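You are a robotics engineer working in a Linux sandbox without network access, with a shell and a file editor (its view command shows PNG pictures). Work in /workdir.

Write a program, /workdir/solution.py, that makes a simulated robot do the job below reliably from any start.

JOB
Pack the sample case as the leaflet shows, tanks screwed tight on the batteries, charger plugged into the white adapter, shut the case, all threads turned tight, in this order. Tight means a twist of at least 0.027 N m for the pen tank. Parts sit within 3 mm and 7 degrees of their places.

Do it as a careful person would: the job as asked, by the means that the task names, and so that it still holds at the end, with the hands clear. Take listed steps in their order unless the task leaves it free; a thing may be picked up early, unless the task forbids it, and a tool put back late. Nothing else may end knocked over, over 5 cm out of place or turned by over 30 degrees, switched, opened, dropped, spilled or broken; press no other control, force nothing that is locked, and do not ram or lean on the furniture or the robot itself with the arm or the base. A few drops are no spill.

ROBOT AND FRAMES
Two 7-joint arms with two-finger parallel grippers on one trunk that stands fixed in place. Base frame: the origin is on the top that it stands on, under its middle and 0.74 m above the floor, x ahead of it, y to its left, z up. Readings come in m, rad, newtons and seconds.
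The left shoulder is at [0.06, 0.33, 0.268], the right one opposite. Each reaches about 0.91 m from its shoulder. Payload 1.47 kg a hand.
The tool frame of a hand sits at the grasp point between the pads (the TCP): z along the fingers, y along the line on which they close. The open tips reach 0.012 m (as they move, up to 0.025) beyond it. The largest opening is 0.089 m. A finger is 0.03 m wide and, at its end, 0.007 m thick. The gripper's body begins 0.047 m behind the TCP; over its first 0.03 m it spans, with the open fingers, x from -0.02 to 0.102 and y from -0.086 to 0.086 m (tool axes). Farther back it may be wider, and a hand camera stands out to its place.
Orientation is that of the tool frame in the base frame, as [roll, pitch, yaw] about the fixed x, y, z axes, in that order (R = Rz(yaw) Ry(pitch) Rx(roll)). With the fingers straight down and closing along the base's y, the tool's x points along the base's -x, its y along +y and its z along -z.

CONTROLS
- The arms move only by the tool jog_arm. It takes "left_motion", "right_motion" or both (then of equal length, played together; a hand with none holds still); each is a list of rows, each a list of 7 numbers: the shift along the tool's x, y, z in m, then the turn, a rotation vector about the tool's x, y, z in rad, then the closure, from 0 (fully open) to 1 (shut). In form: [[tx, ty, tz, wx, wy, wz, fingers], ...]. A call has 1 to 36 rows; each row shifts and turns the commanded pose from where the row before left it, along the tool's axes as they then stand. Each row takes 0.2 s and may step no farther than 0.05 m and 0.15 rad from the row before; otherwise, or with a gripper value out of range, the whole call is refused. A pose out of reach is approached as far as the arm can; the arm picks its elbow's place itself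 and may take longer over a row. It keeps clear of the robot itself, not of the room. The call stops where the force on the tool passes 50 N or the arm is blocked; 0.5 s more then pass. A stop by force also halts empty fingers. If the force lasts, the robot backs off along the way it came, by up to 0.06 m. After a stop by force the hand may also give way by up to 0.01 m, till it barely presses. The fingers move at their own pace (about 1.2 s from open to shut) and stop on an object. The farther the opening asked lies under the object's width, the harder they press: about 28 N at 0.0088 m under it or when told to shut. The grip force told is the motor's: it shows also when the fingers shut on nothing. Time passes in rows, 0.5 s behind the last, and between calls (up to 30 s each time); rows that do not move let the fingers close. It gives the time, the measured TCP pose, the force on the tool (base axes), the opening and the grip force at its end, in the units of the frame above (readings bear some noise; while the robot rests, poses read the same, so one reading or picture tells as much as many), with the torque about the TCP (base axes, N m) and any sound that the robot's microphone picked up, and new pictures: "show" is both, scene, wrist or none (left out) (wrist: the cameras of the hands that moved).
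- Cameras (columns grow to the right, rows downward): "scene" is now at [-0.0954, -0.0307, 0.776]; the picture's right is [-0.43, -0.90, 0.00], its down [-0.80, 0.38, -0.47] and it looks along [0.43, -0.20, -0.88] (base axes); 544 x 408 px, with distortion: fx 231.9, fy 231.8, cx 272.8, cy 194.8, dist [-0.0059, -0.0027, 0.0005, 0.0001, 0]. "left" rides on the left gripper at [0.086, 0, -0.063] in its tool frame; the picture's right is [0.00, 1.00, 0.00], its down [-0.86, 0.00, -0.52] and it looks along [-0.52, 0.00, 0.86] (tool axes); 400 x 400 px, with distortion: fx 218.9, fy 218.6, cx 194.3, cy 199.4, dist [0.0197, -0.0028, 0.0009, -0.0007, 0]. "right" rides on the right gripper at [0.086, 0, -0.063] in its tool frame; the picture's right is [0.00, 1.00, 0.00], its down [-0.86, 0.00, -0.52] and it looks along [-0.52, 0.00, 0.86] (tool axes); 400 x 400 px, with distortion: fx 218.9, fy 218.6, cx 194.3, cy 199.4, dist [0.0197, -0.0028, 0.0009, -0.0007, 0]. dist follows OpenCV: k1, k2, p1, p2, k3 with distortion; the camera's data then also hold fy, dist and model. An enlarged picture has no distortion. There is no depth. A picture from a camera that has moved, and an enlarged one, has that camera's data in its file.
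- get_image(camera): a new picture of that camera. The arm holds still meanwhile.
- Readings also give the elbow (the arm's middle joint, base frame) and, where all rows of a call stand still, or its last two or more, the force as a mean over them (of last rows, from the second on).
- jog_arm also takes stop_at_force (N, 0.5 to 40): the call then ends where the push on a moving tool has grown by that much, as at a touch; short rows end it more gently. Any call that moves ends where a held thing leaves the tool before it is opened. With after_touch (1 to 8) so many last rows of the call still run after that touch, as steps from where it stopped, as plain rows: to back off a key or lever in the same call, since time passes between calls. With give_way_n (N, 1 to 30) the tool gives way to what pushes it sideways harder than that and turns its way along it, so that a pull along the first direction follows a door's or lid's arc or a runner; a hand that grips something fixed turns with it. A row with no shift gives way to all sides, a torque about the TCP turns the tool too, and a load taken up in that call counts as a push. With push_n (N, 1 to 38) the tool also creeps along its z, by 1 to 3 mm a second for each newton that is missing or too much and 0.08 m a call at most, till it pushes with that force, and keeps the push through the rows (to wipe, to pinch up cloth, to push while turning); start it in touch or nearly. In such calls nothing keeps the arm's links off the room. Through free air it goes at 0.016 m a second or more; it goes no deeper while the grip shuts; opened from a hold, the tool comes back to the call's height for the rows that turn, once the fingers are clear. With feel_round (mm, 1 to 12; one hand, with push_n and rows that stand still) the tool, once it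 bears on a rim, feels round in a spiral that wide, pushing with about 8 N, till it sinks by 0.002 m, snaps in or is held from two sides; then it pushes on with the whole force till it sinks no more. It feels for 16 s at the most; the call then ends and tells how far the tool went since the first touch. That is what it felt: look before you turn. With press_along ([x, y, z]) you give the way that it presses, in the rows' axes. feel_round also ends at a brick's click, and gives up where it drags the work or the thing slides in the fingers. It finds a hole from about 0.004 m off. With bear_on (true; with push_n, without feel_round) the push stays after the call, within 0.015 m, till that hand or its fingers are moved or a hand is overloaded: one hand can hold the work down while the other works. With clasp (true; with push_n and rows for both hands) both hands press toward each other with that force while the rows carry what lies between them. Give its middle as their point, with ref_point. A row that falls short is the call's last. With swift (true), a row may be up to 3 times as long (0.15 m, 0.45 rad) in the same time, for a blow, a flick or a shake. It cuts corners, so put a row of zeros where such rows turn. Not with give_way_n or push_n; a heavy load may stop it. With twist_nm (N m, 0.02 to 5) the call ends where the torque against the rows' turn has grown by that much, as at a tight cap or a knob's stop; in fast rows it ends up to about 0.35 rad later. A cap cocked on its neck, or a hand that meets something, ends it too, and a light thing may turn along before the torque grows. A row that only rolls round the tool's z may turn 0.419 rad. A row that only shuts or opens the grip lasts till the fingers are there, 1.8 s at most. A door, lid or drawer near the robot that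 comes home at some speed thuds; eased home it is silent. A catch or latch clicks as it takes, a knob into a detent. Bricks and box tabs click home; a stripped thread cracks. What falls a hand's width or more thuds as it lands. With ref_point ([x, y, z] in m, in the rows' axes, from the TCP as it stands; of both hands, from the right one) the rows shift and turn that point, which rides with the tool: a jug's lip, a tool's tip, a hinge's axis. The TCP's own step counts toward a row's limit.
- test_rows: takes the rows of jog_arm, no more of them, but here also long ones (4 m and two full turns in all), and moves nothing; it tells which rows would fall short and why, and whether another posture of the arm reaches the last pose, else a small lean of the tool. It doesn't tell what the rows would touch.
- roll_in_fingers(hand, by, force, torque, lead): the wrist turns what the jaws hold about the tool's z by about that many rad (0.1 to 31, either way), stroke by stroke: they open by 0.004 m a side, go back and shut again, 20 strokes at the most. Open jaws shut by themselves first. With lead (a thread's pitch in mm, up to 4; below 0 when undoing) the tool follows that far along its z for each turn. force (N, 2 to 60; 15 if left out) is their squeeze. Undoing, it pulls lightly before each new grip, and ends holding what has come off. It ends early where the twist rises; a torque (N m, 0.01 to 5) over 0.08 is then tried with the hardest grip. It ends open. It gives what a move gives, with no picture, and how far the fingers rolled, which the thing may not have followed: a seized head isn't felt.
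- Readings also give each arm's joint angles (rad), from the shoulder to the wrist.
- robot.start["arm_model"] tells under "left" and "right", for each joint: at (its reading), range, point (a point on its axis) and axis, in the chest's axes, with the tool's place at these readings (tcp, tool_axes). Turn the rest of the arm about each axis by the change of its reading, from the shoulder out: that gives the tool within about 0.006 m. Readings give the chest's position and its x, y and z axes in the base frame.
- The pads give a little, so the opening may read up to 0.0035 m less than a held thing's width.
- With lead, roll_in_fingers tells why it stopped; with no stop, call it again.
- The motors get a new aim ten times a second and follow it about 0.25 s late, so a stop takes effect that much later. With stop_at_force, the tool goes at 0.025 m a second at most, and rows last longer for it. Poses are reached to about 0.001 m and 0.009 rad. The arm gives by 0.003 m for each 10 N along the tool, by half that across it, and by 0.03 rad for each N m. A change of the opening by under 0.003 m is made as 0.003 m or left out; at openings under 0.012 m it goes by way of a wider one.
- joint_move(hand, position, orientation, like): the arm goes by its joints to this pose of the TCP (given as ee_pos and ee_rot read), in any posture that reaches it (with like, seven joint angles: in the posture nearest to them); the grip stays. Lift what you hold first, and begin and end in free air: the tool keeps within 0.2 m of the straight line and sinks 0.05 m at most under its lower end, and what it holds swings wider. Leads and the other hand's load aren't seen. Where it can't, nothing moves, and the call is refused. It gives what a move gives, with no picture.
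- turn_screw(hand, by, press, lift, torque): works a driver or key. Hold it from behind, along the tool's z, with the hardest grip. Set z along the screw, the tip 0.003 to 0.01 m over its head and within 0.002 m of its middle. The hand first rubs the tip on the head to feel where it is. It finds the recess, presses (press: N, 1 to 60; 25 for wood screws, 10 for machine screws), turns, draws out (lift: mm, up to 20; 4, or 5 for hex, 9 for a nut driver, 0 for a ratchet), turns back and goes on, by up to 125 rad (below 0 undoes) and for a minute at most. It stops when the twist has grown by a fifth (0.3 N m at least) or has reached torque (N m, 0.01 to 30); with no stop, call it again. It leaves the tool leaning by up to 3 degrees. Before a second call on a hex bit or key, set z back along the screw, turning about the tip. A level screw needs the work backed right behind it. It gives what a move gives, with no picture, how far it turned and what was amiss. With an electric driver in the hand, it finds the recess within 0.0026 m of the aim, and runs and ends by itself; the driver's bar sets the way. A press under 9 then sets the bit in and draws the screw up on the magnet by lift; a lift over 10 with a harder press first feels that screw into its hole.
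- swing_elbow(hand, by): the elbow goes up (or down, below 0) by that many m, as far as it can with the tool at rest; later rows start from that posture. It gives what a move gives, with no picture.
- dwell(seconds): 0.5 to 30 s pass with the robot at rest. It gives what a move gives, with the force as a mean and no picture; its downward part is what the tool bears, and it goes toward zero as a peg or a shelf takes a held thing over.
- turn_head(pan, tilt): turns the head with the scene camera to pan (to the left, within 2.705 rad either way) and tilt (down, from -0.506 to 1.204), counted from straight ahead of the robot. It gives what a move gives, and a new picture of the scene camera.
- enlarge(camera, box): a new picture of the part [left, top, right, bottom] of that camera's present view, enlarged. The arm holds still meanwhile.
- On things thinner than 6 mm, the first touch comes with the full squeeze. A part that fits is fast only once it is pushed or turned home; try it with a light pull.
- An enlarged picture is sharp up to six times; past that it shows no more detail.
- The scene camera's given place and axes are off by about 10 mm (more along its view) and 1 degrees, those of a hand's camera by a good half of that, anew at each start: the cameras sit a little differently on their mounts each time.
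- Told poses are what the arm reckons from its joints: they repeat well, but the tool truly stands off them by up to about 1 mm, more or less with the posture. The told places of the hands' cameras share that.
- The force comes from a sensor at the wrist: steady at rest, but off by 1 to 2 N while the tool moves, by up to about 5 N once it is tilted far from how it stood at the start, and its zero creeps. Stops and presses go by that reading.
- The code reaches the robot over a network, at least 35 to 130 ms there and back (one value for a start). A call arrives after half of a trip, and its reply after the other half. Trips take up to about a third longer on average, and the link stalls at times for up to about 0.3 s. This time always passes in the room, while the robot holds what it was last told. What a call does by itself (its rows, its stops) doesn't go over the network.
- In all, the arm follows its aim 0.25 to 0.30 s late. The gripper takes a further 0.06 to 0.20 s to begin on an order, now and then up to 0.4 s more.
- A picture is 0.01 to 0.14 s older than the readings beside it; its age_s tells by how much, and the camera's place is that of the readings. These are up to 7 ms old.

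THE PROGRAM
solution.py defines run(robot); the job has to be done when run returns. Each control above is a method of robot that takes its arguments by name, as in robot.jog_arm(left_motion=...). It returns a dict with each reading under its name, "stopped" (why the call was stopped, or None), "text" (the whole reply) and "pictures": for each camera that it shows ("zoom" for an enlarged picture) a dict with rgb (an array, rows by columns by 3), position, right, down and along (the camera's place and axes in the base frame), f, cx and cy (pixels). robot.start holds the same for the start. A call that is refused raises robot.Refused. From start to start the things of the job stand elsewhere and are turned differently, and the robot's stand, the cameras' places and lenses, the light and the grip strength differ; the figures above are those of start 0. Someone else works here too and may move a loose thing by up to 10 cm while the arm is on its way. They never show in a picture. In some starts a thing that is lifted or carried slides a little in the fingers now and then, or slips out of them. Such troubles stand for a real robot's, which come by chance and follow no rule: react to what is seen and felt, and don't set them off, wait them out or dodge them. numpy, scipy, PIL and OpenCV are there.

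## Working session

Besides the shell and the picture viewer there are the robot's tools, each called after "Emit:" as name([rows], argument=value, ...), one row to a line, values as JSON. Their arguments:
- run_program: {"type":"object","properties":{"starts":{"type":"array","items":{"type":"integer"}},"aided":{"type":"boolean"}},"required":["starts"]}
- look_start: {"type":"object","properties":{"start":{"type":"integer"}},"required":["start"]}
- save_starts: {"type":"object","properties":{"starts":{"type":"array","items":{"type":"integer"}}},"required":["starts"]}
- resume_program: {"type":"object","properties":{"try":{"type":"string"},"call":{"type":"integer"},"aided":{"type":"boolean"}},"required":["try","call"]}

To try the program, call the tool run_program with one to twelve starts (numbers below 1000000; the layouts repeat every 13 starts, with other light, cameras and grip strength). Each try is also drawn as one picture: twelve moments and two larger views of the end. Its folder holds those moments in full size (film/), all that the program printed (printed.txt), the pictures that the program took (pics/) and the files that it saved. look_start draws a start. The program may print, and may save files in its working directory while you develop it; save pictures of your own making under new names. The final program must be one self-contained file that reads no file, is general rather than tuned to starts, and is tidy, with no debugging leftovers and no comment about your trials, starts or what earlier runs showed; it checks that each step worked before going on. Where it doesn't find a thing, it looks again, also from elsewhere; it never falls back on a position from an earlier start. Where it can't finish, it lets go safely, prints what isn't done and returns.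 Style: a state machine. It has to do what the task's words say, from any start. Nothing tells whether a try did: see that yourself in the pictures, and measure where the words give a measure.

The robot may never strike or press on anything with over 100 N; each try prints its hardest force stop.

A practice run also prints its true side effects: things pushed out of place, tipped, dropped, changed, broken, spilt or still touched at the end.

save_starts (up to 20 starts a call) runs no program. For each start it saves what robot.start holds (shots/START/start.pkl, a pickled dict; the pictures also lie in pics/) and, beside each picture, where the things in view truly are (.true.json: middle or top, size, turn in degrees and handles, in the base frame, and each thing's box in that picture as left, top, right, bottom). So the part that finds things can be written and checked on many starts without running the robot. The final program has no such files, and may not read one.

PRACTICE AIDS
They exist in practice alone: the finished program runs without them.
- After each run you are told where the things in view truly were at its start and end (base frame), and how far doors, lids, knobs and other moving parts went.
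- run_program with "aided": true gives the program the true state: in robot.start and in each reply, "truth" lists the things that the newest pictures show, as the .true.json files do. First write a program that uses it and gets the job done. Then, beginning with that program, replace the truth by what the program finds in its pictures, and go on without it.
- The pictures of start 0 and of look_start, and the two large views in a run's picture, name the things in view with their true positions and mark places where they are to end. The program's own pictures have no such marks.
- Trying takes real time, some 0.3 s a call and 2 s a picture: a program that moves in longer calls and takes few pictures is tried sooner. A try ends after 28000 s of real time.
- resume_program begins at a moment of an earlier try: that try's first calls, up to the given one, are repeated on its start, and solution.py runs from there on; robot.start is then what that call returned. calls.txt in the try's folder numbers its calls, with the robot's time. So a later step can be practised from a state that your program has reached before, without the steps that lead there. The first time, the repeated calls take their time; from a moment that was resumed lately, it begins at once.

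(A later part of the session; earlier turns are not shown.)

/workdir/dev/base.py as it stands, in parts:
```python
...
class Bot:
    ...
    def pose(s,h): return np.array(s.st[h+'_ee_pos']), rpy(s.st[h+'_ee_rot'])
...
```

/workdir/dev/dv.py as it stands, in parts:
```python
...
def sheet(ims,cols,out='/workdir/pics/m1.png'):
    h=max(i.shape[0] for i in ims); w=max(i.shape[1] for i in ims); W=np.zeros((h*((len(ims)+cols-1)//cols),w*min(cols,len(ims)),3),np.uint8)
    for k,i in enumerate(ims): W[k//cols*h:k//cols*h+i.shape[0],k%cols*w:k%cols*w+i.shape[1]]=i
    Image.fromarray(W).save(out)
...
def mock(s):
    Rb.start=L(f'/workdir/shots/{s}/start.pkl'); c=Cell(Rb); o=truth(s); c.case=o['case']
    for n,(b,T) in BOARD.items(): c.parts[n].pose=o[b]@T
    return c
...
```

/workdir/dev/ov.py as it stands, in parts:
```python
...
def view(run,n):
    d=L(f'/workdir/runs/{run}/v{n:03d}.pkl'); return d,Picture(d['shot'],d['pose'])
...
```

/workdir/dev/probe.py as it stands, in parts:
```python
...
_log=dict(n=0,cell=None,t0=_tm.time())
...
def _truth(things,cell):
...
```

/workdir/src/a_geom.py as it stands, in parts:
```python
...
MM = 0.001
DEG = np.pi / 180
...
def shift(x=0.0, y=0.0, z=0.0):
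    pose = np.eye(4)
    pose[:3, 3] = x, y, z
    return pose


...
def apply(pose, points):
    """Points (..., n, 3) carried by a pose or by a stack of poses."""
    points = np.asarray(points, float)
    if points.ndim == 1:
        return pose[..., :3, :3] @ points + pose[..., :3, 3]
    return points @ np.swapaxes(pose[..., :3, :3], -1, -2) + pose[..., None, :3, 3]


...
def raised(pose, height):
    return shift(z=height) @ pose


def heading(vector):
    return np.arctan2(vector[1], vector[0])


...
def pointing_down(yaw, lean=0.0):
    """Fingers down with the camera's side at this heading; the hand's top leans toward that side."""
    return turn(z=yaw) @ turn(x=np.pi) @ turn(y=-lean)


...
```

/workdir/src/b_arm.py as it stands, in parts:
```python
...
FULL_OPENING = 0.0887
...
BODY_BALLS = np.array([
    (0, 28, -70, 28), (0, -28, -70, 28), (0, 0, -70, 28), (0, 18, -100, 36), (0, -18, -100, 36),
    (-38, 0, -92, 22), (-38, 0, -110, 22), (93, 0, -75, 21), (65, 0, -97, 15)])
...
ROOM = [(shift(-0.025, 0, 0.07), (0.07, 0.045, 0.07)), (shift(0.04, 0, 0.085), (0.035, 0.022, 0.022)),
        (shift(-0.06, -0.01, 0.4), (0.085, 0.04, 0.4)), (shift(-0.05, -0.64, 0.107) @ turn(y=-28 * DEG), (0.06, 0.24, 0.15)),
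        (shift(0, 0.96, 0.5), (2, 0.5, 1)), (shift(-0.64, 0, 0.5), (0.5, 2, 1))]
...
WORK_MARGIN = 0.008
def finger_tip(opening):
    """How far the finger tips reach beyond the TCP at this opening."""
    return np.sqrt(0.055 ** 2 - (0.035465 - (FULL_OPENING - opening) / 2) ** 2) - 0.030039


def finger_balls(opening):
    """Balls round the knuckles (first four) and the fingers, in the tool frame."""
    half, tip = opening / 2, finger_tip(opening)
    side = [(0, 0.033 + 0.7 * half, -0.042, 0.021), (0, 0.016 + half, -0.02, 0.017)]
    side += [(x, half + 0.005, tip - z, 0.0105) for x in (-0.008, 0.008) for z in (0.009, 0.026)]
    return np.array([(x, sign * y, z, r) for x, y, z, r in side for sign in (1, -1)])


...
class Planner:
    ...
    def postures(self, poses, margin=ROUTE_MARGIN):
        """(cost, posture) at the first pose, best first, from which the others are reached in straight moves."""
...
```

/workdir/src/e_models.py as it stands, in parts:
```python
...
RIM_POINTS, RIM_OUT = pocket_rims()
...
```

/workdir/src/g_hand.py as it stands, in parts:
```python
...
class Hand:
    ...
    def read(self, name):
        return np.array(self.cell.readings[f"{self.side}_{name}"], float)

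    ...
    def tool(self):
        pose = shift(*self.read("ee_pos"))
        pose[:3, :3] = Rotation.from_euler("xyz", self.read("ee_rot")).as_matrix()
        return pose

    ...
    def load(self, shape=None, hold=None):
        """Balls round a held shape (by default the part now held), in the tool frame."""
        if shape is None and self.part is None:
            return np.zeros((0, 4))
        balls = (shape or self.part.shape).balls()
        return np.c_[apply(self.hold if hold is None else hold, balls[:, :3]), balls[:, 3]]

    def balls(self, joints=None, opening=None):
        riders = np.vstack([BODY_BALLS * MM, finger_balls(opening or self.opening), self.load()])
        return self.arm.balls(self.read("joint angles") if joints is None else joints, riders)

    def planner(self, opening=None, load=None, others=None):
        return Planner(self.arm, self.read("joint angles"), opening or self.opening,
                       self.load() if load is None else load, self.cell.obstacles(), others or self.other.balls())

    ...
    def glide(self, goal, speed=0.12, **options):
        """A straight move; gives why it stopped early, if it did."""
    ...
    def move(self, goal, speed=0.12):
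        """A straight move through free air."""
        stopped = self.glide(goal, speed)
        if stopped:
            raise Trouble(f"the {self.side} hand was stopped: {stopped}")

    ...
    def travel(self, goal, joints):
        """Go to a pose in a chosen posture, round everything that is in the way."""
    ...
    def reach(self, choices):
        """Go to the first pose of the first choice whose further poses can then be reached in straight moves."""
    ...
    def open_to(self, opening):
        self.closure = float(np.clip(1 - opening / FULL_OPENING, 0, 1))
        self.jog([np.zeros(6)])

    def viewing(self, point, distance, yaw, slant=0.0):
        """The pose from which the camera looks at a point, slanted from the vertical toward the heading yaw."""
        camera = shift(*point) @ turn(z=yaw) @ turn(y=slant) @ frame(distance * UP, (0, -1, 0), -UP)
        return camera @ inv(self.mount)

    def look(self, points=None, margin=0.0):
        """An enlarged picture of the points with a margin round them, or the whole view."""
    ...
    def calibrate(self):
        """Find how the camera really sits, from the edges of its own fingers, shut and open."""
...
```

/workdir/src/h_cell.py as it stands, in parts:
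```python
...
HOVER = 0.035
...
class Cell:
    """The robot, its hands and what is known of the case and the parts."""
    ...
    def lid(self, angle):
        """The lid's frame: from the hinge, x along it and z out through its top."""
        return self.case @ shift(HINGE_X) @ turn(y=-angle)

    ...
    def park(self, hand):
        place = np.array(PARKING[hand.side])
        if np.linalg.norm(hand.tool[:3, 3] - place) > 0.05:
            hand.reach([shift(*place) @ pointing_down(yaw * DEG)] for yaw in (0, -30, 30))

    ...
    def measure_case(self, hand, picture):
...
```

```bash
cd /workdir; for f in mk.sh off.py dv.py ov.py probe.py sv.py e2.py e3.py e4.py e5.py t3.py t10.py mont.py; do echo "### $f"; cat dev/$f; done; ls runs shots | head -80; du -sh runs; df -h . | tail -1
```

```text
### mk.sh
#!/bin/sh
cd /workdir; cat src/*.py "$@" > solution.py; python3 -m py_compile solution.py
### off.py
import os; os.environ['OMP_NUM_THREADS']='1'; os.environ['OPENBLAS_NUM_THREADS']='1'
import glob,pickle,time,sys,json
sys.path.insert(0,'/workdir/dev')
exec(''.join(open(f).read() for f in sorted(glob.glob('/workdir/src/*.py'))))
np.set_printoptions(precision=4,suppress=True,linewidth=170)
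from lay import layout
def L(f): return pickle.load(open(f,'rb'))
OFF={'pen tank':None,'plug-in charger':(-16,-75,90),'white mains adapter':(-90,-75,90),'seal tin':(60,55,90),'car adapter':(-95,24,180),
 'purple pen battery':(55,31,90+90),'white pen battery':(105,31,180),'cherry sample bottle':(-56,30,270),'menthol sample bottle':(-56,80,270),'tobacco sample bottle':(-56,-20,270),'vanilla sample bottle':(-56,-70,270)}
def truth(s):
    T=layout(s%13); o={}
    for t in T:
        if t['name']=='sample case': o['case']=shift(*t['centre'][:2],0.026)@turn(z=(t['yaw']-90)*DEG)
        if OFF.get(t['name']):
            x,y,a=OFF[t['name']]; o['R' if t['centre'][1]<-.3 else 'L']=shift(*t['centre'][:2])@turn(z=(t['yaw']-a)*DEG)@shift(-x*MM,-y*MM)
    return o
### dv.py
exec(open('/workdir/dev/off.py').read())
from PIL import Image
A0=np.arctan2(0.518,0.8555); MNT=shift(0.086,0,-0.063); MNT[:3,:3]=np.array([[0,1,0],[-np.cos(A0),0,-np.sin(A0)],[-np.sin(A0),0,np.cos(A0)]]).T
def toolof(st,h):
    T=shift(*st[h+'_ee_pos']); T[:3,:3]=Rotation.from_euler('xyz',st[h+'_ee_rot']).as_matrix(); return T
def draw(rgb,pic,items,k=2,txt=''):
    im=cv2.resize((255*(rgb/255.)**0.7).astype(np.uint8),None,fx=k,fy=k,interpolation=cv2.INTER_CUBIC)
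    for P,c in items:
        for u in (pic.pixels(P)+.5)*k-.5:
            if 0<=u[0]<im.shape[1]-1 and 0<=u[1]<im.shape[0]-1: im[int(round(u[1])),int(round(u[0]))]=c; cv2.circle(im,(int(u[0]*16),int(u[1]*16)),10,c,-1,cv2.LINE_AA,4)
    cv2.putText(im,txt,(4,14),0,.5,(255,255,0)); return im
def sheet(ims,cols,out='/workdir/pics/m1.png'):
    h=max(i.shape[0] for i in ims); w=max(i.shape[1] for i in ims); W=np.zeros((h*((len(ims)+cols-1)//cols),w*min(cols,len(ims)),3),np.uint8)
    for k,i in enumerate(ims): W[k//cols*h:k//cols*h+i.shape[0],k%cols*w:k%cols*w+i.shape[1]]=i
    Image.fromarray(W).save(out)
def mm(x,y,z,yaw): return shift(x*MM,y*MM,z*MM)@turn(z=yaw*DEG)
def oldpic(f,s,h):
    d=L(f); T=toolof(d['st'],h)
    return d,Picture(d['pic'],T@L('/workdir/dev/ms.pkl')[s,h]),T
class Rb:
    Refused=Exception
BOARD={'tank 1':('L',mm(105,-85,20,90)),'tank 2':('L',mm(55,-85,20,90)),'charger':('L',mm(-28,-75,20,180)),'adapter':('L',mm(-70,-75,20,180)),'car adapter':('L',mm(-95,53,20,-90)),'tin':('L',mm(60,55,4,0)@UPRIGHT),
 'purple battery':('R',mm(55,72,20,90)),'white battery':('R',mm(105,72,20,90)),**{f'coil {i+1}':('L',mm(-28,y,9,0)@UPRIGHT) for i,y in enumerate((0,40,80))},**{f'{n} bottle':('R',mm(-25,y,20,180)) for n,y in(('green',80),('red',30),('brown',-20),('yellow',-70))}}
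def mock(s):
    Rb.start=L(f'/workdir/shots/{s}/start.pkl'); c=Cell(Rb); o=truth(s); c.case=o['case']
    for n,(b,T) in BOARD.items(): c.parts[n].pose=o[b]@T
    return c
far=(np.array([[9.,9,9]]),np.zeros(1))
def cost(h,T,w,load=None):
    r=h.planner(w,load,far).postures([raised(T,HOVER),T],0.004); return '%3.1f'%r[0][0] if r else ' --'
### ov.py
exec(open('/workdir/dev/dv.py').read())
PARTS=make_parts()
def view(run,n):
    d=L(f'/workdir/runs/{run}/v{n:03d}.pkl'); return d,Picture(d['shot'],d['pose'])
def overlay(run,n,name=None,k=1.5,refit=True,crop=False):
    d,p=view(run,n); name=name or d['job']; part=PARTS[name]
    held=[h for h in d['held'].values() if h[0]==name]
    T=held[0][2]@held[0][1] if held else d['parts'][name][0]
    hid=lambda e,P: hidden_by_fingers(d['tool'],d['opening'],e,P)
    o=shape_outline(part.shape,hid); q=0
    if refit: T,q=fit([(p,o)],T,[3*MM,3*MM,.5*MM,.01,.01,.05],2.5*MM,pivot=part.shape.middle)
    return draw(d['shot']['rgb'],p,[(apply(T,o(p,T)[0]),(255,0,0))],k,f'{n} {d["by"]} {q:.2f}')
if __name__=='__main__':
    run=sys.argv[1]; sheet([overlay(run,int(n)) for n in sys.argv[2:]],3)
### probe.py
import pickle as _pk, sys as _sys, time as _tm, traceback as _tb
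np.set_printoptions(precision=2,suppress=True,linewidth=170)
_log=dict(n=0,cell=None,t0=_tm.time())
def _note(self,*a): print('   ',*a)
Cell.note=_note
_call=Cell.call
def _c(self,control,**k):
    r=_call(self,control,**k); _log['cell']=self; _log['calls']=_log.get('calls',0)+1
    if control=='enlarge': _log['shot']=r['pictures']['zoom']; _log['truth']=r.get('truth')
    if r.get('stopped'): print('    [%d] stop %s: %s'%(_log['calls'],control,r['stopped'][:150]))
    for x in r:
        if 'sound' in x or 'heard' in x or 'micro' in x: print('    [%d] %s: %s'%(_log['calls'],x,r[x]))
    return r
Cell.call=_c
_look=Hand.look
def _l(self,*a,**k):
    p=_look(self,*a,**k); _log['n']+=1; c=self.cell; p.n=_log['n']
    _pk.dump(dict(shot=_log['shot'],pose=p.pose,side=self.side,tool=self.tool,opening=self.opening,case=c.case,truth=_log['truth'],by=_sys._getframe(1).f_code.co_name,
      job=_log.get('job'),held={s:(h.part.name,h.hold,h.tool) for s,h in c.hands.items() if h.part},parts={n:(q.pose,q.packed) for n,q in c.parts.items()},call=_log['calls']),open('v%03d.pkl'%_log['n'],'wb'))
    return p
Hand.look=_l
_fit=fit
def fit(views,pose,spread,reach,axes=np.eye(3),prior=None,pivot=(0,0,0)):
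    T,q=_fit(views,pose,spread,reach,axes,prior,pivot); e=offset((pose if prior is None else prior)@shift(*pivot),T@shift(*pivot))
    print('    fit v%03d %s'%(getattr(views[-1][0],'n',0),_sys._getframe(1).f_code.co_name),e[:3]@axes*1000,e[3:]@axes/DEG,'%.2f'%q)
    return T,q
def _truth(things,cell):
    names={'white pen battery':'white battery','purple pen battery':'purple battery','cherry sample bottle':'red bottle','menthol sample bottle':'green bottle','tobacco sample bottle':'brown bottle','vanilla sample bottle':'yellow bottle','white mains adapter':'adapter','car adapter':'car adapter','seal tin':'tin','plug-in charger':'charger'}
    for t in things or []:
        c=shift(*t['centre'])
        if t['name']=='sample case' and cell.case is None: cell.case=shift(*t['centre'][:2],FOAM_TOP)@turn(z=(t['yaw']-90)*DEG)
        n=names.get(t['name'])
        for key,pre,k in(('pen tank','tank',2),('spare coil','coil',3)):
            if t['name'].startswith(key):
                ps=[cell.parts[f'{pre} {i+1}'] for i in range(k)]
                if not any(p.pose is not None and np.linalg.norm(apply(p.pose,p.shape.middle)-c[:3,3])<.01 for p in ps): n=next((p.name for p in ps if p.pose is None),None)
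        if n and cell.parts[n].pose is None:
            p=cell.parts[n]; a=t['yaw']+(90 if n in('adapter','charger','car adapter') else -90)
            p.pose=c@turn(z=a*DEG)@(UPRIGHT if t['tilt']<45 else np.eye(4))@shift(-p.shape.middle[0])
### sv.py
def survey(c):
    Lh,Rh=c.hands['left'],c.hands['right']
    for h in(Rh,Lh): c.park(h); h.calibrate()
    for h,pts in((Lh,[(0.26,0.05)]),(Rh,[(0.24,-0.55),(0.29,-0.25)])):
        h.open_to(FULL_OPENING)
        for x,y in pts:
            h.reach([h.viewing((x,y,0.02),0.34,D*DEG,S*DEG)] for S in(30,40) for D in(0,-20,20)); p=h.look(np.array([[x+a,y+b,0.02] for a in(-.19,.19) for b in(-.19,.19)])); _truth(_log['truth'],c)
        if h is Lh: c.park(h)
    c.measure_case(Rh,p)
### e2.py
def run(robot):
    c=Cell(robot); Lh,Rh=c.hands['left'],c.hands['right']
    for h in(Rh,Lh): c.park(h); h.calibrate()
    for h,pts in((Lh,[(0.26,0.05)]),(Rh,[(0.24,-0.55),(0.29,-0.25)])):
        h.open_to(FULL_OPENING)
        for x,y in pts:
            h.reach([h.viewing((x,y,0.02),0.34,D*DEG,S*DEG)] for S in(30,40) for D in(0,-20,20)); p=h.look(np.array([[x+a,y+b,0.02] for a in(-.19,.19) for b in(-.19,.19)])); _truth(_log['truth'],c)
        if h is Lh: c.park(h)
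    c.measure_case(Rh,p)
    Rh.reach([[Rh.viewing(apply(c.case,(-0.07,0.03,0.1)),0.3,heading(c.case[:3,0])+a*DEG,55*DEG)] for a in(25,0)]); Rh.look(apply(c.lid(c.lid_angle),[(x,y,0) for x in(0,.19) for y in(-.13,.13)]),.01)
    print('missing',[n for n,p in c.parts.items() if p.pose is None])
    for n in ['white battery','car adapter','red bottle','yellow bottle','green bottle','brown bottle','tin','coil 1','coil 2','coil 3']:
        p=c.parts[n]; _log['job']=n
        if p.pose is None: continue
        try:
            h,g=c.choose(p,['right'] if p.pose[1,3]<-.3 else['left','right']); print(n,h.side,[k for k,x in enumerate(p.grips) if x is g],'call',_log['calls'],'t %.0f'%(_tm.time()-_log['t0']))
            c.park(h.other); c.pick(h,p,g); c.note('opening',h.opening/MM,h.read('finger_force')); c.place(h)
        except Trouble as e:
            print('TROUBLE',n,e)
            if any(h.part for h in c.hands.values()): break
    c.park(Lh); Rh.open_to(FULL_OPENING); Rh.reach([Rh.viewing(apply(c.case,(0,0,0)),0.25,heading(c.case[:3,0]),S*DEG)] for S in(25,35)); Rh.look(apply(c.case,RIM_POINTS),.01)
    for t in _log['truth']:
        d=apply(inv(c.case),t['centre'])*1000
        if abs(d[0])<90 and abs(d[1])<125: print(t['name'],d,t.get('yaw'),t.get('tilt'))
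### e3.py
def survey(c):
    Lh,Rh=c.hands['left'],c.hands['right']
    for h in(Rh,Lh): c.park(h); h.calibrate()
    for h,pts in((Lh,[(0.26,0.05)]),(Rh,[(0.24,-0.55),(0.29,-0.25)])):
        h.open_to(FULL_OPENING)
        for x,y in pts:
            h.reach([h.viewing((x,y,0.02),0.34,D*DEG,S*DEG)] for S in(30,40) for D in(0,-20,20)); p=h.look(np.array([[x+a,y+b,0.02] for a in(-.19,.19) for b in(-.19,.19)])); _truth(_log['truth'],c)
        if h is Lh: c.park(h)
    c.measure_case(Rh,p)
def run(robot):
    c=Cell(robot); Lh,Rh=c.hands['left'],c.hands['right']; survey(c)
    for n in ['purple battery','red bottle','car adapter','tank 1','charger','adapter','coil 1','tin']:
        p=c.parts[n]; _log['job']=n; h=Rh if p.pose[1,3]<-.3 else Lh; c.park(h.other)
        ax=heading(p.pose[:3,0]) if abs(p.pose[2,0])<.5 else 0; mid=apply(p.pose,p.shape.middle); got=[]
        for a,s,d in[(0,40,.17),(90,40,.17),(180,40,.17),(270,40,.17),(45,25,.15),(135,25,.15),(225,25,.15),(315,25,.15)]+([(0,65,.22),(180,65,.22)] if n in('charger','adapter','tank 1') else[]):
            if np.cos(ax+a*DEG)<-.5 and s<60 and n not in('charger',): continue
            try: h.reach([[h.viewing(mid,d,ax+a*DEG,s*DEG)]]); got.append((h.look(c.corners(p,p.pose),.006).n,a,s))
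            except Trouble as e: pass
        print(n,got)
### e4.py
def run(robot):
    c=Cell(robot); Lh,Rh=c.hands['left'],c.hands['right']; survey(c); S=PenShop(c)
    p=c.parts['tank 1']; _log['job']=p.name; c.pick(Rh,p,p.grips[0]); S.hand_over()
    p=c.parts['purple battery']; _log['job']=p.name; h,g=c.choose(p,['right']); c.pick(h,p,g); S.screw()
### e5.py
def run(robot):
    c=Cell(robot); Lh,Rh=c.hands['left'],c.hands['right']; survey(c); c.park(Rh); h=Lh
    A,C=c.parts['adapter'],c.parts['charger']; _log['job']='adapter'
    c.pick(h,A,A.grips[0]); c.note('open',h.opening/MM)
    target=shift(.33,.25,.04)@turn(z=-40*DEG)@inv(UPRIGHT); tool=target@inv(h.hold)
    h.reach([[raised(tool,HOVER),tool]]); c.measure_held(h,h.look(c.corners(A,h.held),.01)); tool=target@inv(h.hold)
    h.settle(raised(tool,.004),h.hold[:3,3]); h.glide(raised(h.aim,-.007),.006,stop_at_force=3); c.note('down',offset(target,h.held)*1000)
    A.pose=h.held; h.open_to(.042); h.part=None; h.move(raised(h.aim,HOVER),.06)
    c.measure_resting(h,h.look(c.corners(A,A.pose),.01),A)
    _log['job']='charger'; c.pick(h,C,C.grips[0]); c.note('open',h.opening/MM)
    tool=A.pose@inv(h.hold); h.reach([[raised(tool,.025),tool]])
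    p=h.look(np.vstack([c.corners(C,h.held),c.corners(A,A.pose)]),.008); c.measure_held(h,p); c.measure_resting(h,p,A)
    tool=A.pose@inv(h.hold); h.settle(raised(tool,.012),apply(h.hold,(.01,0,0))); h.look(np.vstack([c.corners(C,h.held),c.corners(A,A.pose)]),.008)
    f0=h.read('wrist_force'); F=lambda: h.read('wrist_force')-f0
    for k in range(16):
        h.glide(raised(h.aim,-.0015),.008); c.note(k,offset(A.pose,h.held)[:3]@A.pose[:3,:3]*1000,F())
        if F()[2]>26: break
    h.look(np.vstack([c.corners(C,h.held),c.corners(A,A.pose)]),.008)
    h.move(raised(h.aim,.04),.03); c.note('lifted',F())
    C.shape=CHARGER+ADAPTER; c.measure_held(h,h.look(c.corners(C,h.held),.008)); c.place(h)
    for t in _log['truth']:
        d=apply(inv(c.case),t['centre'])*1000
        if abs(d[0])<90 and abs(d[1])<125: print(t['name'],d,t.get('yaw'),t.get('tilt'))
### t3.py
import numpy as np
def outline(s,d,lean):
    # lean>0: top toward +x of part ; s = axial place of the lowest corner's centre (lean!=0), d = lowest point below axis
    a=np.radians(lean); P=[]
    for sg in(-1,1):
        t=np.linspace(0,np.pi/2,10); P+=list(zip(sg*(12+4*np.sin(t)),4-4*np.cos(t)))+[(sg*16,h) for h in np.arange(4,30,1.)]
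    P+=[(x,0) for x in np.arange(-12,12,1.)]
    R=np.array([[np.cos(a),np.sin(a)],[-np.sin(a),np.cos(a)]]); P=np.array(P)@R.T
    o=np.array([s,-d-P[:,1].min()]); 
    xs=np.arange(-90,90,.25); Q=(np.c_[xs,0*xs]-o)@R
    pad=(np.abs(Q[:,0])<14.5)&(Q[:,1]>1.6)
    dep=-(np.array([[14.5,1.6],[-14.5,1.6]])@R.T+o)[:,1].min()
    return P+o,xs[pad],dep
def dist(P,r):
    b=np.c_[np.maximum(r[0]-P[:,0],P[:,0]-r[1]),np.maximum(r[2]-P[:,1],P[:,1]-r[3])]
    return (np.linalg.norm(np.maximum(b,0),axis=1)+np.minimum(b.max(1),0)).min()
parts=dict(
 battery=dict(posts=[(-14,-8.5),(-76,-70)],body=(-78,0),slot=(-35.5,-7.5),foam=.75,other=[]),
 bottle=dict(posts=[(4,9.5),(49,54.5)],body=(2,40),slot=(9,31),foam=.2,other=[]),
 carbody=dict(posts=[(7,12.5),(45,50.5)],body=(21,52),slot=(27,49),foam=-1.7,other=[(0,20.5,-8,8)]),
 carhead=dict(posts=[(7,12.5),(45,50.5)],body=(2,20),slot=(27,49),foam=-1.7,other=[]),
 charger=dict(posts=[(-7,-1.5),(-31.5,-26.5)],body=(-31.5,-2),slot=(0,0),foam=-.6,other=[]),
 tank=dict(posts=[(2.5,8),(39.5,45)],body=(1,46),slot=(-99,99),foam=-20,other=[]),
)
for n,p in parts.items():
  print(n)
  for lean in(-45,-35,-25,-20,-15,0,15,20,25,35,45):
    out=[]
    for rel in(0,2,4,6):
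        best=None
        for d in (4,5,6,7,8):
          for s in np.arange(p['body'][0]-16,p['body'][1]+16,.5):
            P,x,dep=outline(s,d,lean); x=x[(x>p['body'][0])&(x<p['body'][1])]
            if len(x)<2 or dep<3: continue
            obs=[(a,b,-20,-2) for a,b in p['posts']]+p['other']
            m=min(dist(P,r) for r in obs)
            f=p['foam']-rel; m2=min(dist(P,r) for r in[(-200,p['slot'][0],-30,f),(p['slot'][1],200,-30,f)])
            sc=min(m,m2+.5,2)+.02*np.ptp(x)+.1*min(dep,5)
            if best is None or sc>best[0]: best=(sc,s,d,m,m2,x[0],x[-1],dep)
        out.append('r%d s%.1f d%d m%.1f/%.1f c%.0f..%.0f'%(rel,*best[1:7]) if best and min(best[3],best[4]+.5)>.9 else '-')
        if best and min(best[3],best[4]+.5)>1.8: break
    if set(out)!={'-'}: print('  ',lean,' | '.join(out))
### t10.py
exec(open('/workdir/dev/dv.py').read())
class Rb:
    Refused=Exception
def end_grip(roll): return shift(0.0487+finger_tip(0.009))@turn(x=roll)@frame((0,0,0),UP,(-1,0,0))
far=(np.array([[9.,9,9]]),np.zeros(1))
sweep=np.array([(0.093*np.cos(a),0.093*np.sin(a),-0.075,0.021) for a in SIDES[::3]])
cells=[]
for s in(0,2,7):
    Rb.start=L(f'shots/{s}/start.pkl'); c=Cell(Rb); c.case=truth(s)['case']; cells.append(c)
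for x,y,z in((.34,0,.08),(.38,0,.08),(.38,-.1,.1),(.36,.06,.08)):
  for hd in(60,90,120):
    for tilt in(20,35,50):
      o=''
      for gi in(0,2):
       for c in cells:
        M=shift(x,y,z)@turn(z=hd*DEG)@turn(y=-tilt*DEG); R,Lh=c.hands['right'],c.hands['left']; g=c.parts['white battery'].grips[gi]
        r=R.planner(.014,others=far).postures([M@g.pose],.008)
        if not r: o+='  R--     '; continue
        best=9; br=0
        for r0 in(np.pi/2,-np.pi/2):
            T=M@end_grip(r0); l=Lh.planner(.017,sweep,R.balls(r[0][1],.014)).postures([T@shift(z=-.03),T,T@turn(z=1.5),T@turn(z=3)],-.1)
            if l and l[0][0]<best: best=l[0][0]; br=r0
        o+=' %.1f/%.1f%s '%(r[0][0],best,'+' if br>0 else '-')
       o+='|'
      print(x,y,z,str(hd).rjust(3),tilt,o)
### mont.py
import sys,pickle,numpy as np
from PIL import Image, ImageDraw
def load(f):
    if f.endswith('.pkl'):
        d=pickle.load(open(f,'rb')); return Image.fromarray((d['pic'] if 'pic' in d else d)['rgb'])
    return Image.open(f).convert('RGB')
def mont(files,out,cols=3,scale=1.0,rot=0):
    ims=[load(f).rotate(rot,expand=True) for f in files]
    ims=[i.resize((int(i.width*scale),int(i.height*scale)),Image.LANCZOS) for i in ims]
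    w=max(i.width for i in ims);h=max(i.height for i in ims)
    W=Image.new('RGB',(w*min(cols,len(ims)),h*((len(ims)+cols-1)//cols)))
    for k,i in enumerate(ims):
        ImageDraw.Draw(i).text((3,3),files[k].split('/')[-1],fill=(255,255,0))
        W.paste(i,((k%cols)*w,(k//cols)*h))
    W.save(out)
if __name__=='__main__':
    mont(sys.argv[5:],sys.argv[1],int(sys.argv[2]),float(sys.argv[3]),int(sys.argv[4]))
runs:
002_start1
003_start0
004_start0
005_start0
006_start0
007_start0
008_start0
008_start3
008_start7
009_start0
010_start3
011_start3
012_start3
013_start3
014_start3
015_start7
016_start3
017_start3
018_start7

shots:
0
1
10
11
12
2
3
4
5
6
7
8
9
319M	runs
/dev/vda        252G  1.8G   80G   3% /
```

View /workdir/start0/pics/000_scene.png

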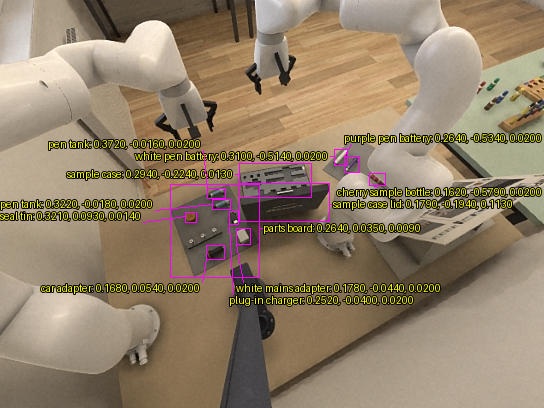

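```bash
cd /workdir; cat > /tmp/a.py <<'E'
exec(open('/workdir/dev/ov.py').read())
ims=[]
for r in ('014_start3','018_start7'):
    for n in (7,8,9):
        d,p=view(r,n); ims.append(d['shot']['rgb']); print(d['shot']['rgb'].shape,d['shot']['f'])
sheet(ims,3)
E
python3 /tmp/a.py; python3 -c "
import pickle;d=pickle.load(open('/workdir/runs/014_start3/v007.pkl','rb'))
for t in d['truth']: print(t)"
```

```text
{'name': 'sample case', 'centre': [0.281, -0.243, 0.013], 'size': [0.25, 0.176, 0.026], 'yaw': 84.0, 'tilt': 0, 'foot_top_z': [0.0, 0.026]}
{'name': 'white pen battery', 'centre': [0.332, -0.58, 0.02], 'size': [0.014, 0.014, 0.082], 'yaw': 152.0, 'tilt': 90, 'foot_top_z': [0.013, 0.027]}
{'name': 'purple pen battery', 'centre': [0.288, -0.557, 0.02], 'size': [0.014, 0.014, 0.082], 'yaw': 152.0, 'tilt': 90, 'foot_top_z': [0.013, 0.027]}
{'name': 'tobacco sample bottle', 'centre': [0.167, -0.549, 0.02], 'size': [0.019, 0.019, 0.062], 'yaw': -118.0, 'tilt': 90, 'foot_top_z': [0.011, 0.029]}
{'name': 'menthol sample bottle', 'centre': [0.214, -0.461, 0.02], 'size': [0.019, 0.019, 0.062], 'yaw': -118.0, 'tilt': 90, 'foot_top_z': [0.011, 0.029]}
{'name': 'vanilla sample bottle', 'centre': [0.143, -0.593, 0.02], 'size': [0.019, 0.019, 0.062], 'yaw': -118.0, 'tilt': 90, 'foot_top_z': [0.011, 0.029]}
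{'name': 'cherry sample bottle', 'centre': [0.19, -0.505, 0.02], 'size': [0.019, 0.019, 0.062], 'yaw': -118.0, 'tilt': 90, 'foot_top_z': [0.011, 0.029]}
{'name': 'white mains adapter', 'centre': [0.162, -0.039, 0.02], 'size': [0.03, 0.024, 0.04], 'yaw': 92.0, 'tilt': 90, 'foot_top_z': [0.008, 0.032]}
{'name': 'car adapter', 'centre': [0.153, 0.06, 0.02], 'size': [0.025, 0.025, 0.058], 'yaw': -178.0, 'tilt': 90, 'foot_top_z': [0.008, 0.032]}
{'name': 'spare coil', 'centre': [0.221, 0.039, 0.02], 'size': [0.014, 0.014, 0.021], 'yaw': 92.0, 'tilt': 0, 'foot_top_z': [0.009, 0.03]}
{'name': 'spare coil', 'centre': [0.22, 0.079, 0.02], 'size': [0.014, 0.014, 0.021], 'yaw': 92.0, 'tilt': 0, 'foot_top_z': [0.009, 0.03]}
{'name': 'spare coil', 'centre': [0.218, 0.119, 0.02], 'size': [0.014, 0.014, 0.021], 'yaw': 92.0, 'tilt': 0, 'foot_top_z': [0.009, 0.03]}
{'name': 'seal tin', 'centre': [0.307, 0.097, 0.014], 'size': [0.031, 0.031, 0.02], 'yaw': 92.0, 'tilt': 0, 'foot_top_z': [0.004, 0.024]}
{'name': 'pen tank', 'centre': [0.356, -0.013, 0.02], 'size': [0.014, 0.014, 0.067], 'yaw': -178.0, 'tilt': 90, 'foot_top_z': [0.013, 0.027]}
{'name': 'pen tank', 'centre': [0.306, -0.015, 0.02], 'size': [0.014, 0.014, 0.067], 'yaw': -178.0, 'tilt': 90, 'foot_top_z': [0.013, 0.027]}
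{'name': 'plug-in charger', 'centre': [0.236, -0.036, 0.02], 'size': [0.02, 0.014, 0.044], 'yaw': 92.0, 'tilt': 90, 'foot_top_z': [0.013, 0.027]}Traceback (most recent call last):
  File "/tmp/a.py", line 1, in <module>
    exec(open('/workdir/dev/ov.py').read())
    ~~~~^^^^^^^^^^^^^^^^^^^^^^^^^^^^^^^^^^^
  File "<string>", line 14, in <module>
IndexError: list index out of range
```

View /workdir/pics/m1.png

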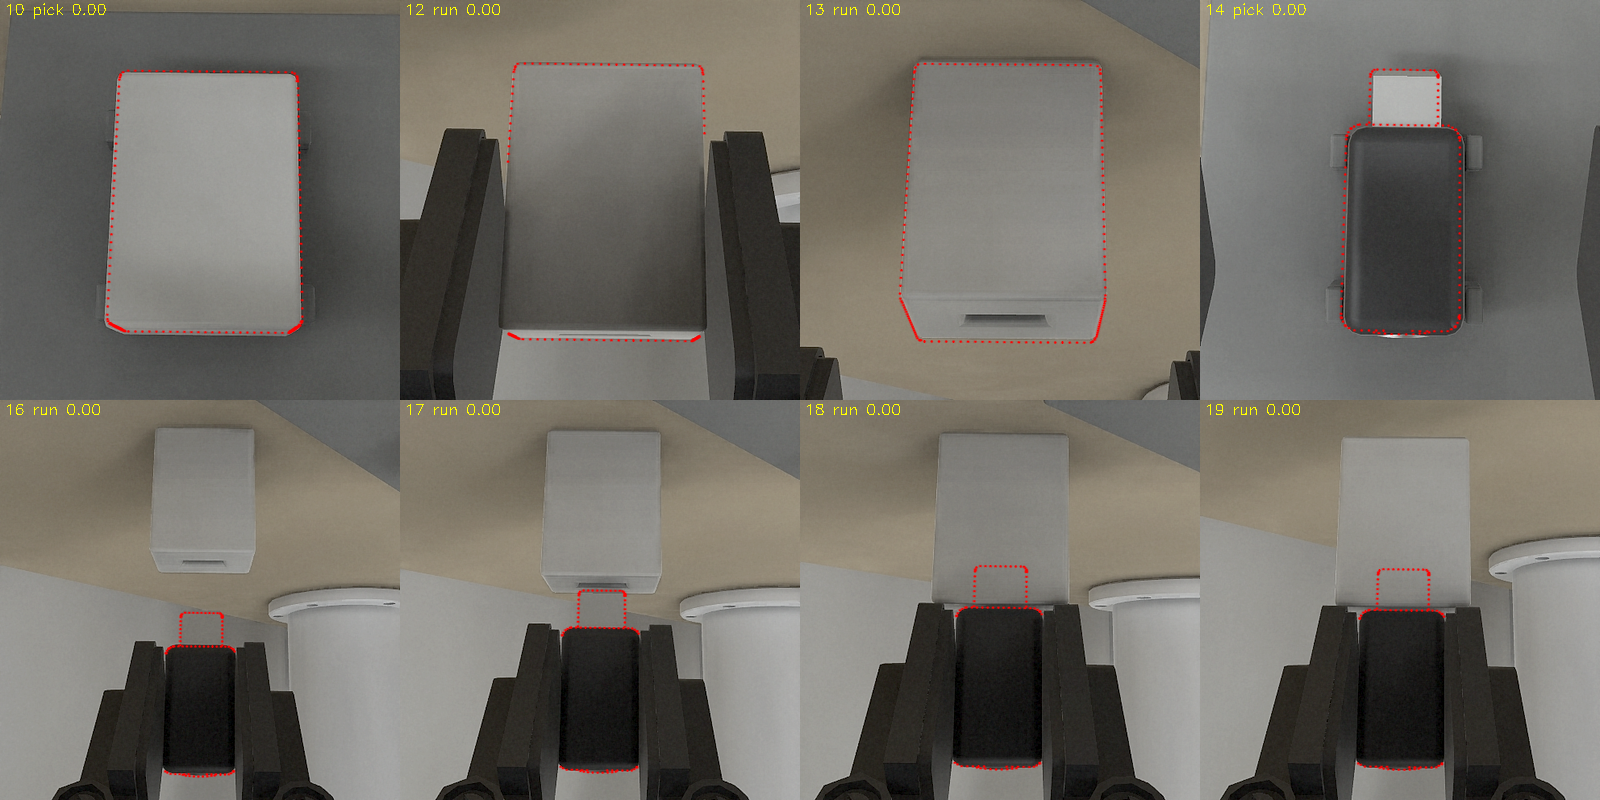

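```bash
cd /workdir; sed -i "s/^if __name__=='__main__':/if __name__=='__main__' and sys.argv[0].endswith('ov.py'):/" dev/ov.py; python3 /tmp/a.py
```

```text
(400, 400, 3) 260.0
(400, 400, 3) 260.7
(400, 400, 3) 260.7
(400, 400, 3) 261.5
(400, 400, 3) 260.7
(400, 400, 3) 260.7
```

View /workdir/pics/m1.png

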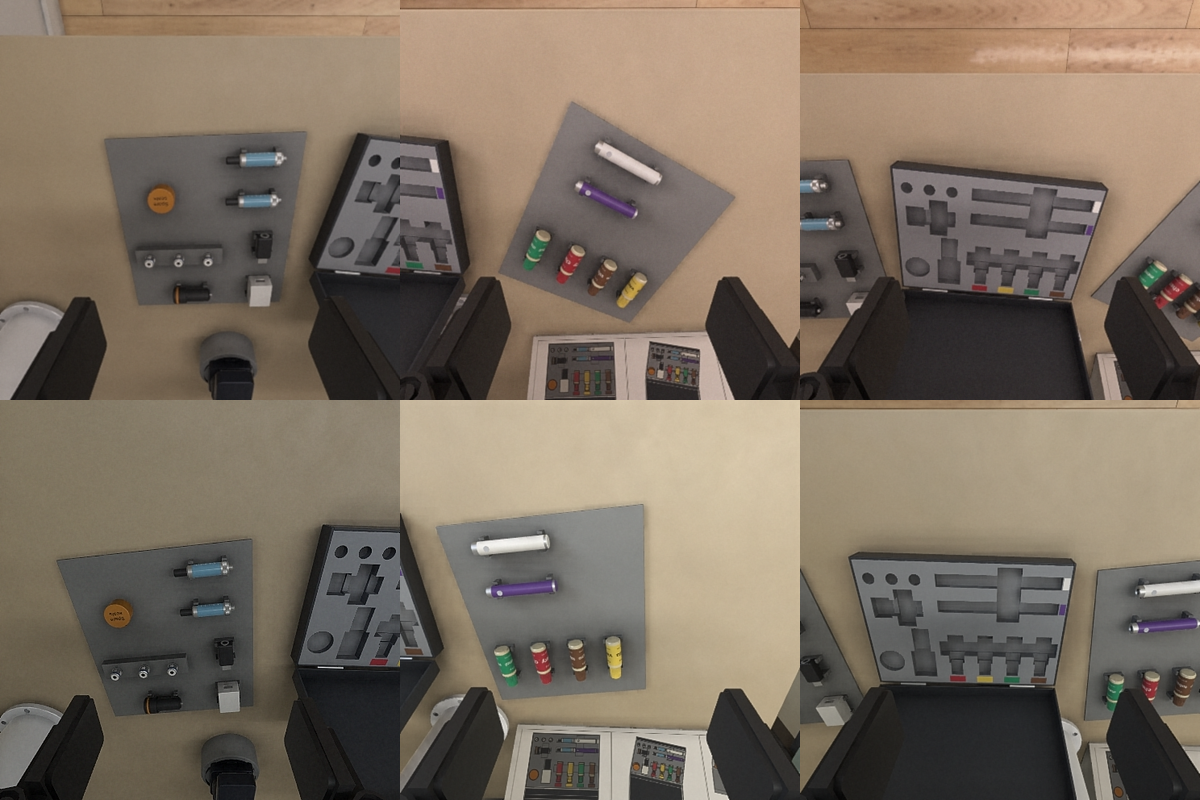

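```bash
cd /workdir; sed -n 34,46p runs/018_start7/calls.txt | cut -c1-420; ls runs/018_start7 runs/018_start7/film; cat runs/018_start7/printed.txt | head -40
```

```text
34 41.5 s jog_arm
35 42.3 s jog_arm
36 43.2 s jog_arm
37 44.4 s jog_arm
38 44.5 s enlarge
39 45.7 s jog_arm
40 48.0 s joint_move
41 50.2 s joint_move
42 50.2 s enlarge
43 51.3 s jog_arm
44 52.1 s jog_arm
45 53.6 s jog_arm
46 54.8 s jog_arm
runs/018_start7:
calls.txt
film
film.png
pics
printed.txt
solution.py
v001.pkl
v002.pkl
v003.pkl
v004.pkl
v005.pkl
v006.pkl
v007.pkl
v008.pkl
v009.pkl
v010.pkl
v011.pkl
v012.pkl
v013.pkl
v014.pkl
v015.pkl
v016.pkl
v017.pkl
v018.pkl
v019.pkl

runs/018_start7/film:
00_0s.png
01_6s.png
02_18s.png
03_25s.png
04_37s.png
05_42s.png
06_54s.png
07_59s.png
08_71s.png
09_76s.png
10_87s.png
11_89s.png
    fit v001 calibrate [2.1  2.64 2.35] [-0.38  0.03  0.01] 1.00
    fit v003 calibrate [2.24 2.63 1.98] [-0.45  0.41 -0.05] 0.91
    fit v004 calibrate [-11.65  -4.04  11.53] [-0.4  -0.11  0.43] 1.00
    fit v006 calibrate [-11.41  -4.01  11.26] [-0.45 -0.04  0.33] 0.96
    fit v009 measure_case [-0.46 -0.15 -0.29] [ 0.02 -0.07 -0.04] 1.00
    fit v010 measure_resting [ 0.55 -0.25  0.84] [-0.28  0.08 -0.08] 1.00
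    open 30.0
    fit v012 measure_held [-0.52 -0.32  0.27] [-0.14  0.8  -0.35] 0.86
    [45] stop jog_arm: stopped in row 5 (left hand): the force on the tool changed by as much as was asked; the commanded pose now lies on the row's line, as far along as th
    down [ 0.09  0.3   0.97 -2.92  0.18  0.62]
    fit v013 measure_resting [ 0.15 -0.19 -0.3 ] [-1.03 -1.33  0.05] 0.87
    fit v014 measure_resting [ 0.55  0.63 -0.42] [0.05 0.25 0.01] 0.77
    open 20.099999999999998
    fit v016 measure_held [ 0.68 -0.04 -0.14] [-0.15 -0.17  0.15] 0.69
    fit v016 measure_resting [ 0.13 -0.2  -0.19] [-0.01 -0.47 -0.51] 0.92
    0 [-10.21  -0.17   0.5 ] [-0.1 -0.1  0. ]
    1 [-9.51 -0.03  0.49] [-0.1 -0.2  0.8]
    2 [-8.18  0.01  0.21] [-0.4  0.3  2.7]
    3 [-7.37 -0.08  0.39] [-0.4  0.1  4.4]
    4 [-5.7   0.16  0.72] [-1.   0.5  5.8]
    5 [-5.18  0.13  0.65] [-0.2  0.4  7.4]
    6 [-4.61  0.07  0.52] [-0.6  0.3 10.1]
    7 [-4.25  0.28  0.54] [-1.4 -0.8 11.9]
    [75] heard: snap
    8 [-1.06  0.43  0.54] [-0.3  0.1  6.8]
    9 [-0.1   0.19  0.79] [-0.2  0.   9.5]
    10 [-0.04  0.37  0.75] [-1.1 -1.3 12.2]
    11 [0.16 0.37 0.95] [-1.6  0.5 17.9]
    12 [0.07 0.65 0.87] [-2.3  0.8 21. ]
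    13 [0.22 0.74 1.01] [-2.5 -0.9 23.6]
    14 [0.32 0.76 1.21] [-2.7  1.  29. ]
    lifted [-0.2  0.  -0.4]
    fit v019 measure_held [-1.01  0.1   0.27] [ 0.    2.09 -0.02] 0.88
Traceback (most recent call last):
  File "solution.py", line 1179, in run
    C.shape=CHARGER+ADAPTER; c.measure_held(h,h.look(c.corners(C,h.held),.008)); c.place(h)
```

```bash
cd /workdir; cat > /tmp/a.py <<'E'
exec(open('/workdir/dev/ov.py').read())
for n in (10,11,12,13,14):
    d,p=view('018_start7',n); print(n,d['call'],[ (t['centre'],t['yaw']) for t in d['truth'] if 'tin' in t['name']], d['tool'][:3,3], d['tool'][:3,2])
c=mock(7); h=c.hands['left']
d11,_=view('018_start7',11); d12,_=view('018_start7',12)
T0=raised(d11['tool'],HOVER); T1=d12['tool']
tin=apply(c.parts['tin'].pose,(0.02,0,0)); print(tin)
for T in (d11['tool'],T0):
    q=h.planner(.03,None,far).postures([T],-1)[0][1]
    C,R=h.arm.balls(q,np.vstack([BODY_BALLS*MM,finger_balls(.03)])); g=np.linalg.norm(C-tin,axis=1)-R
    print(g.argmin(),g.min(),C[g.argmin()],'lowest',(C[:,2]-R)[10:].min(), (C[:,2]-R)[10:].argmin()+10)
E
python3 /tmp/a.py; python3 dev/mont.py pics/m1.png 2 1.3 0 runs/018_start7/film/05_42s.png runs/018_start7/film/06_54s.png
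```

```text
10 32 [([0.289, 0.154, 0.014], 96.0)] [0.1763 0.011  0.0807] [-0.8134 -0.0874 -0.5752]
11 38 [([0.29, 0.154, 0.014], 96.0)] [0.1762 0.0121 0.0466] [-0.8145 -0.0871 -0.5735]
12 42 [([0.292, 0.178, 0.014], 111.0)] [0.3499 0.2333 0.077 ] [-0.4384  0.3676 -0.8202]
13 48 [([0.292, 0.178, 0.014], 111.0)] [0.3505 0.2321 0.0779] [-0.4469  0.3751 -0.8121]
14 53 [([0.292, 0.178, 0.014], 111.0)] [0.2428 0.0174 0.0779] [-0.7042 -0.0752 -0.706 ]
[0.29   0.1532 0.024 ]
32 0.10779682045136071 [0.2558 0.0387 0.1039] lowest 0.0205698256755489 42
29 0.12886850099988495 [0.2303 0.046  0.1217] lowest 0.05556982567554882 42
```

View /workdir/pics/m1.png

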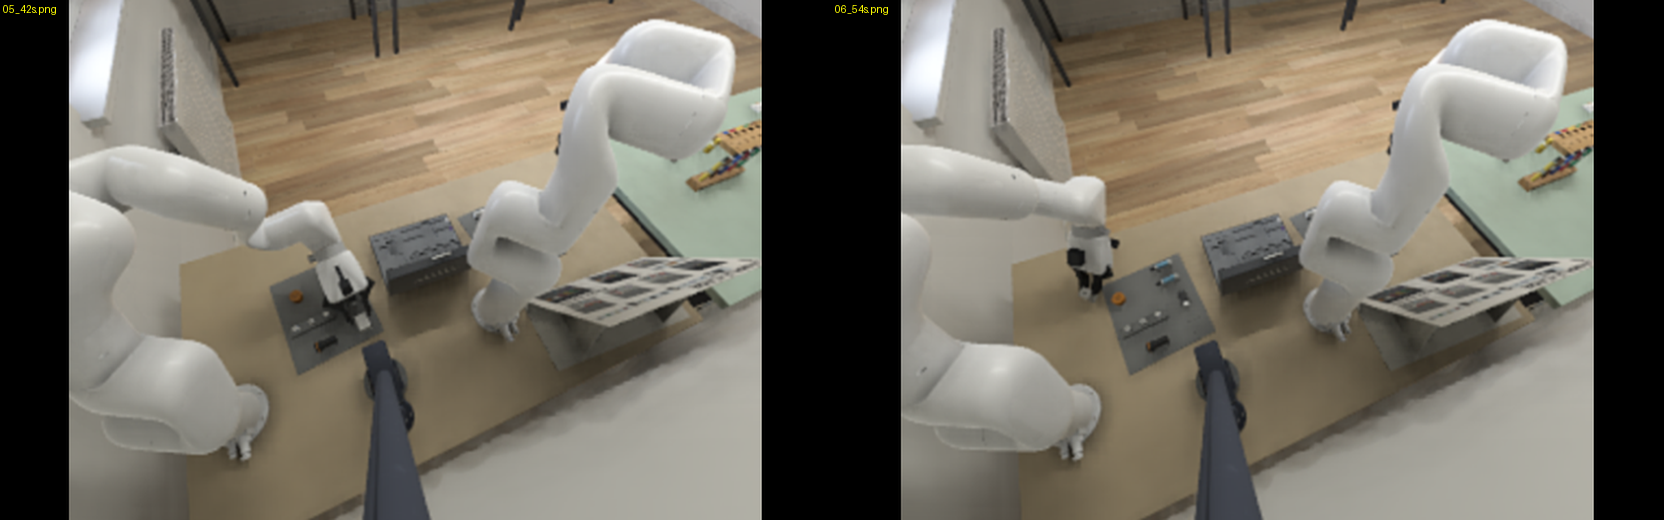

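```bash
cd /workdir; cat > src/j_lid.py <<'E'
# ---------------------------------------------------------------- the lid

LID_LENGTH, LID_THICKNESS = 0.178, 0.022
LID_PUSH_POINT = 0.158


def lid_pusher(cell, angle, lean, gap=0.0):
    """The pose in which the rounded corner of the shut fingers lies on the lid, or their edge on the lid's rim."""
    into = max(angle + lean - 90 * DEG, 0)
    standoff = LID_THICKNESS + gap + (0.004 + (LID_LENGTH - LID_PUSH_POINT) * np.sin(into)) / np.cos(into)
    corner = apply(cell.lid(angle), (LID_PUSH_POINT, 0, standoff))
    return shift(*corner) @ pointing_down(heading(cell.case[:3, 0]), lean) @ shift(-0.012, 0, 0.004 - finger_tip(0))


E
cat > dev/e6.py <<'E'
def run(robot):
    c=Cell(robot); Lh,Rh=c.hands['left'],c.hands['right']
    for h in(Rh,Lh): c.park(h); h.calibrate()
    for h,pts in((Lh,[(0.26,0.05)]),(Rh,[(0.24,-0.55),(0.29,-0.25)])):
        h.open_to(FULL_OPENING)
        for x,y in pts:
            _log['job']='whole'
            h.reach([h.viewing((x,y,0.02),0.32,D*DEG,S*DEG)] for S in(30,40) for D in(0,-20,20)); p=h.look(); _truth(_log['truth'],c)
            for n,q in c.parts.items():
                if q.pose is not None and abs(q.pose[1,3]-y)<.2 and y!=-.25:
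                    _log['job']=n; h.look(apply(q.pose,[q.shape.middle]),.055)
        if h is Lh: c.park(h)
    _log['job']='case'; p=Rh.look(apply(c.case,RIM_POINTS),.02); c.measure_case(Rh,p)
    print([t for t in _log['truth'] if 'case' in t['name']])
    h=Rh; h.open_to(0); A=c.lid_angle
    for lean in (20,30,10,40):
        P=lambda a,g=0: lid_pusher(c,a,lean*DEG,g)
        T=P(A,.018); arc=[P(a*DEG) for a in range(96,5,-3)]
        pl=h.planner(); ob=pl.boxes; pl.boxes=ROOM
        f=pl.postures([raised(T,.05),T]+arc[::4]+[P(0)],WORK_MARGIN); print('lean',lean,[round(x[0],1) for x in f[:2]])
        if f: break
    h.travel(raised(T,.05),f[0][1]); h.look()
    F=lambda: ((h.read('wrist_force')-f0)@c.case[:3,:3]); f0=h.read('wrist_force')
    h.glide(T,.04,stop_at_force=5)
    for k,g in enumerate(arc):
        h.glide(g,.05)
        if k%4==0: print(96-3*k,F())
        if k in(10,20,27): h.look()
    for g in (.008,.004,.002,.001,0,-.001,-.002,-.003,-.004,-.005,-.006):
        h.glide(P(0,g),.01); print(g,round((h.tool[2,3]-P(0)[2,3])*1000,1),F())
        if F()[2]>18: break
    h.move(raised(h.aim,.05)); h.look()
E
dev/mk.sh dev/probe.py dev/e6.py
```

```text
(no output)
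```

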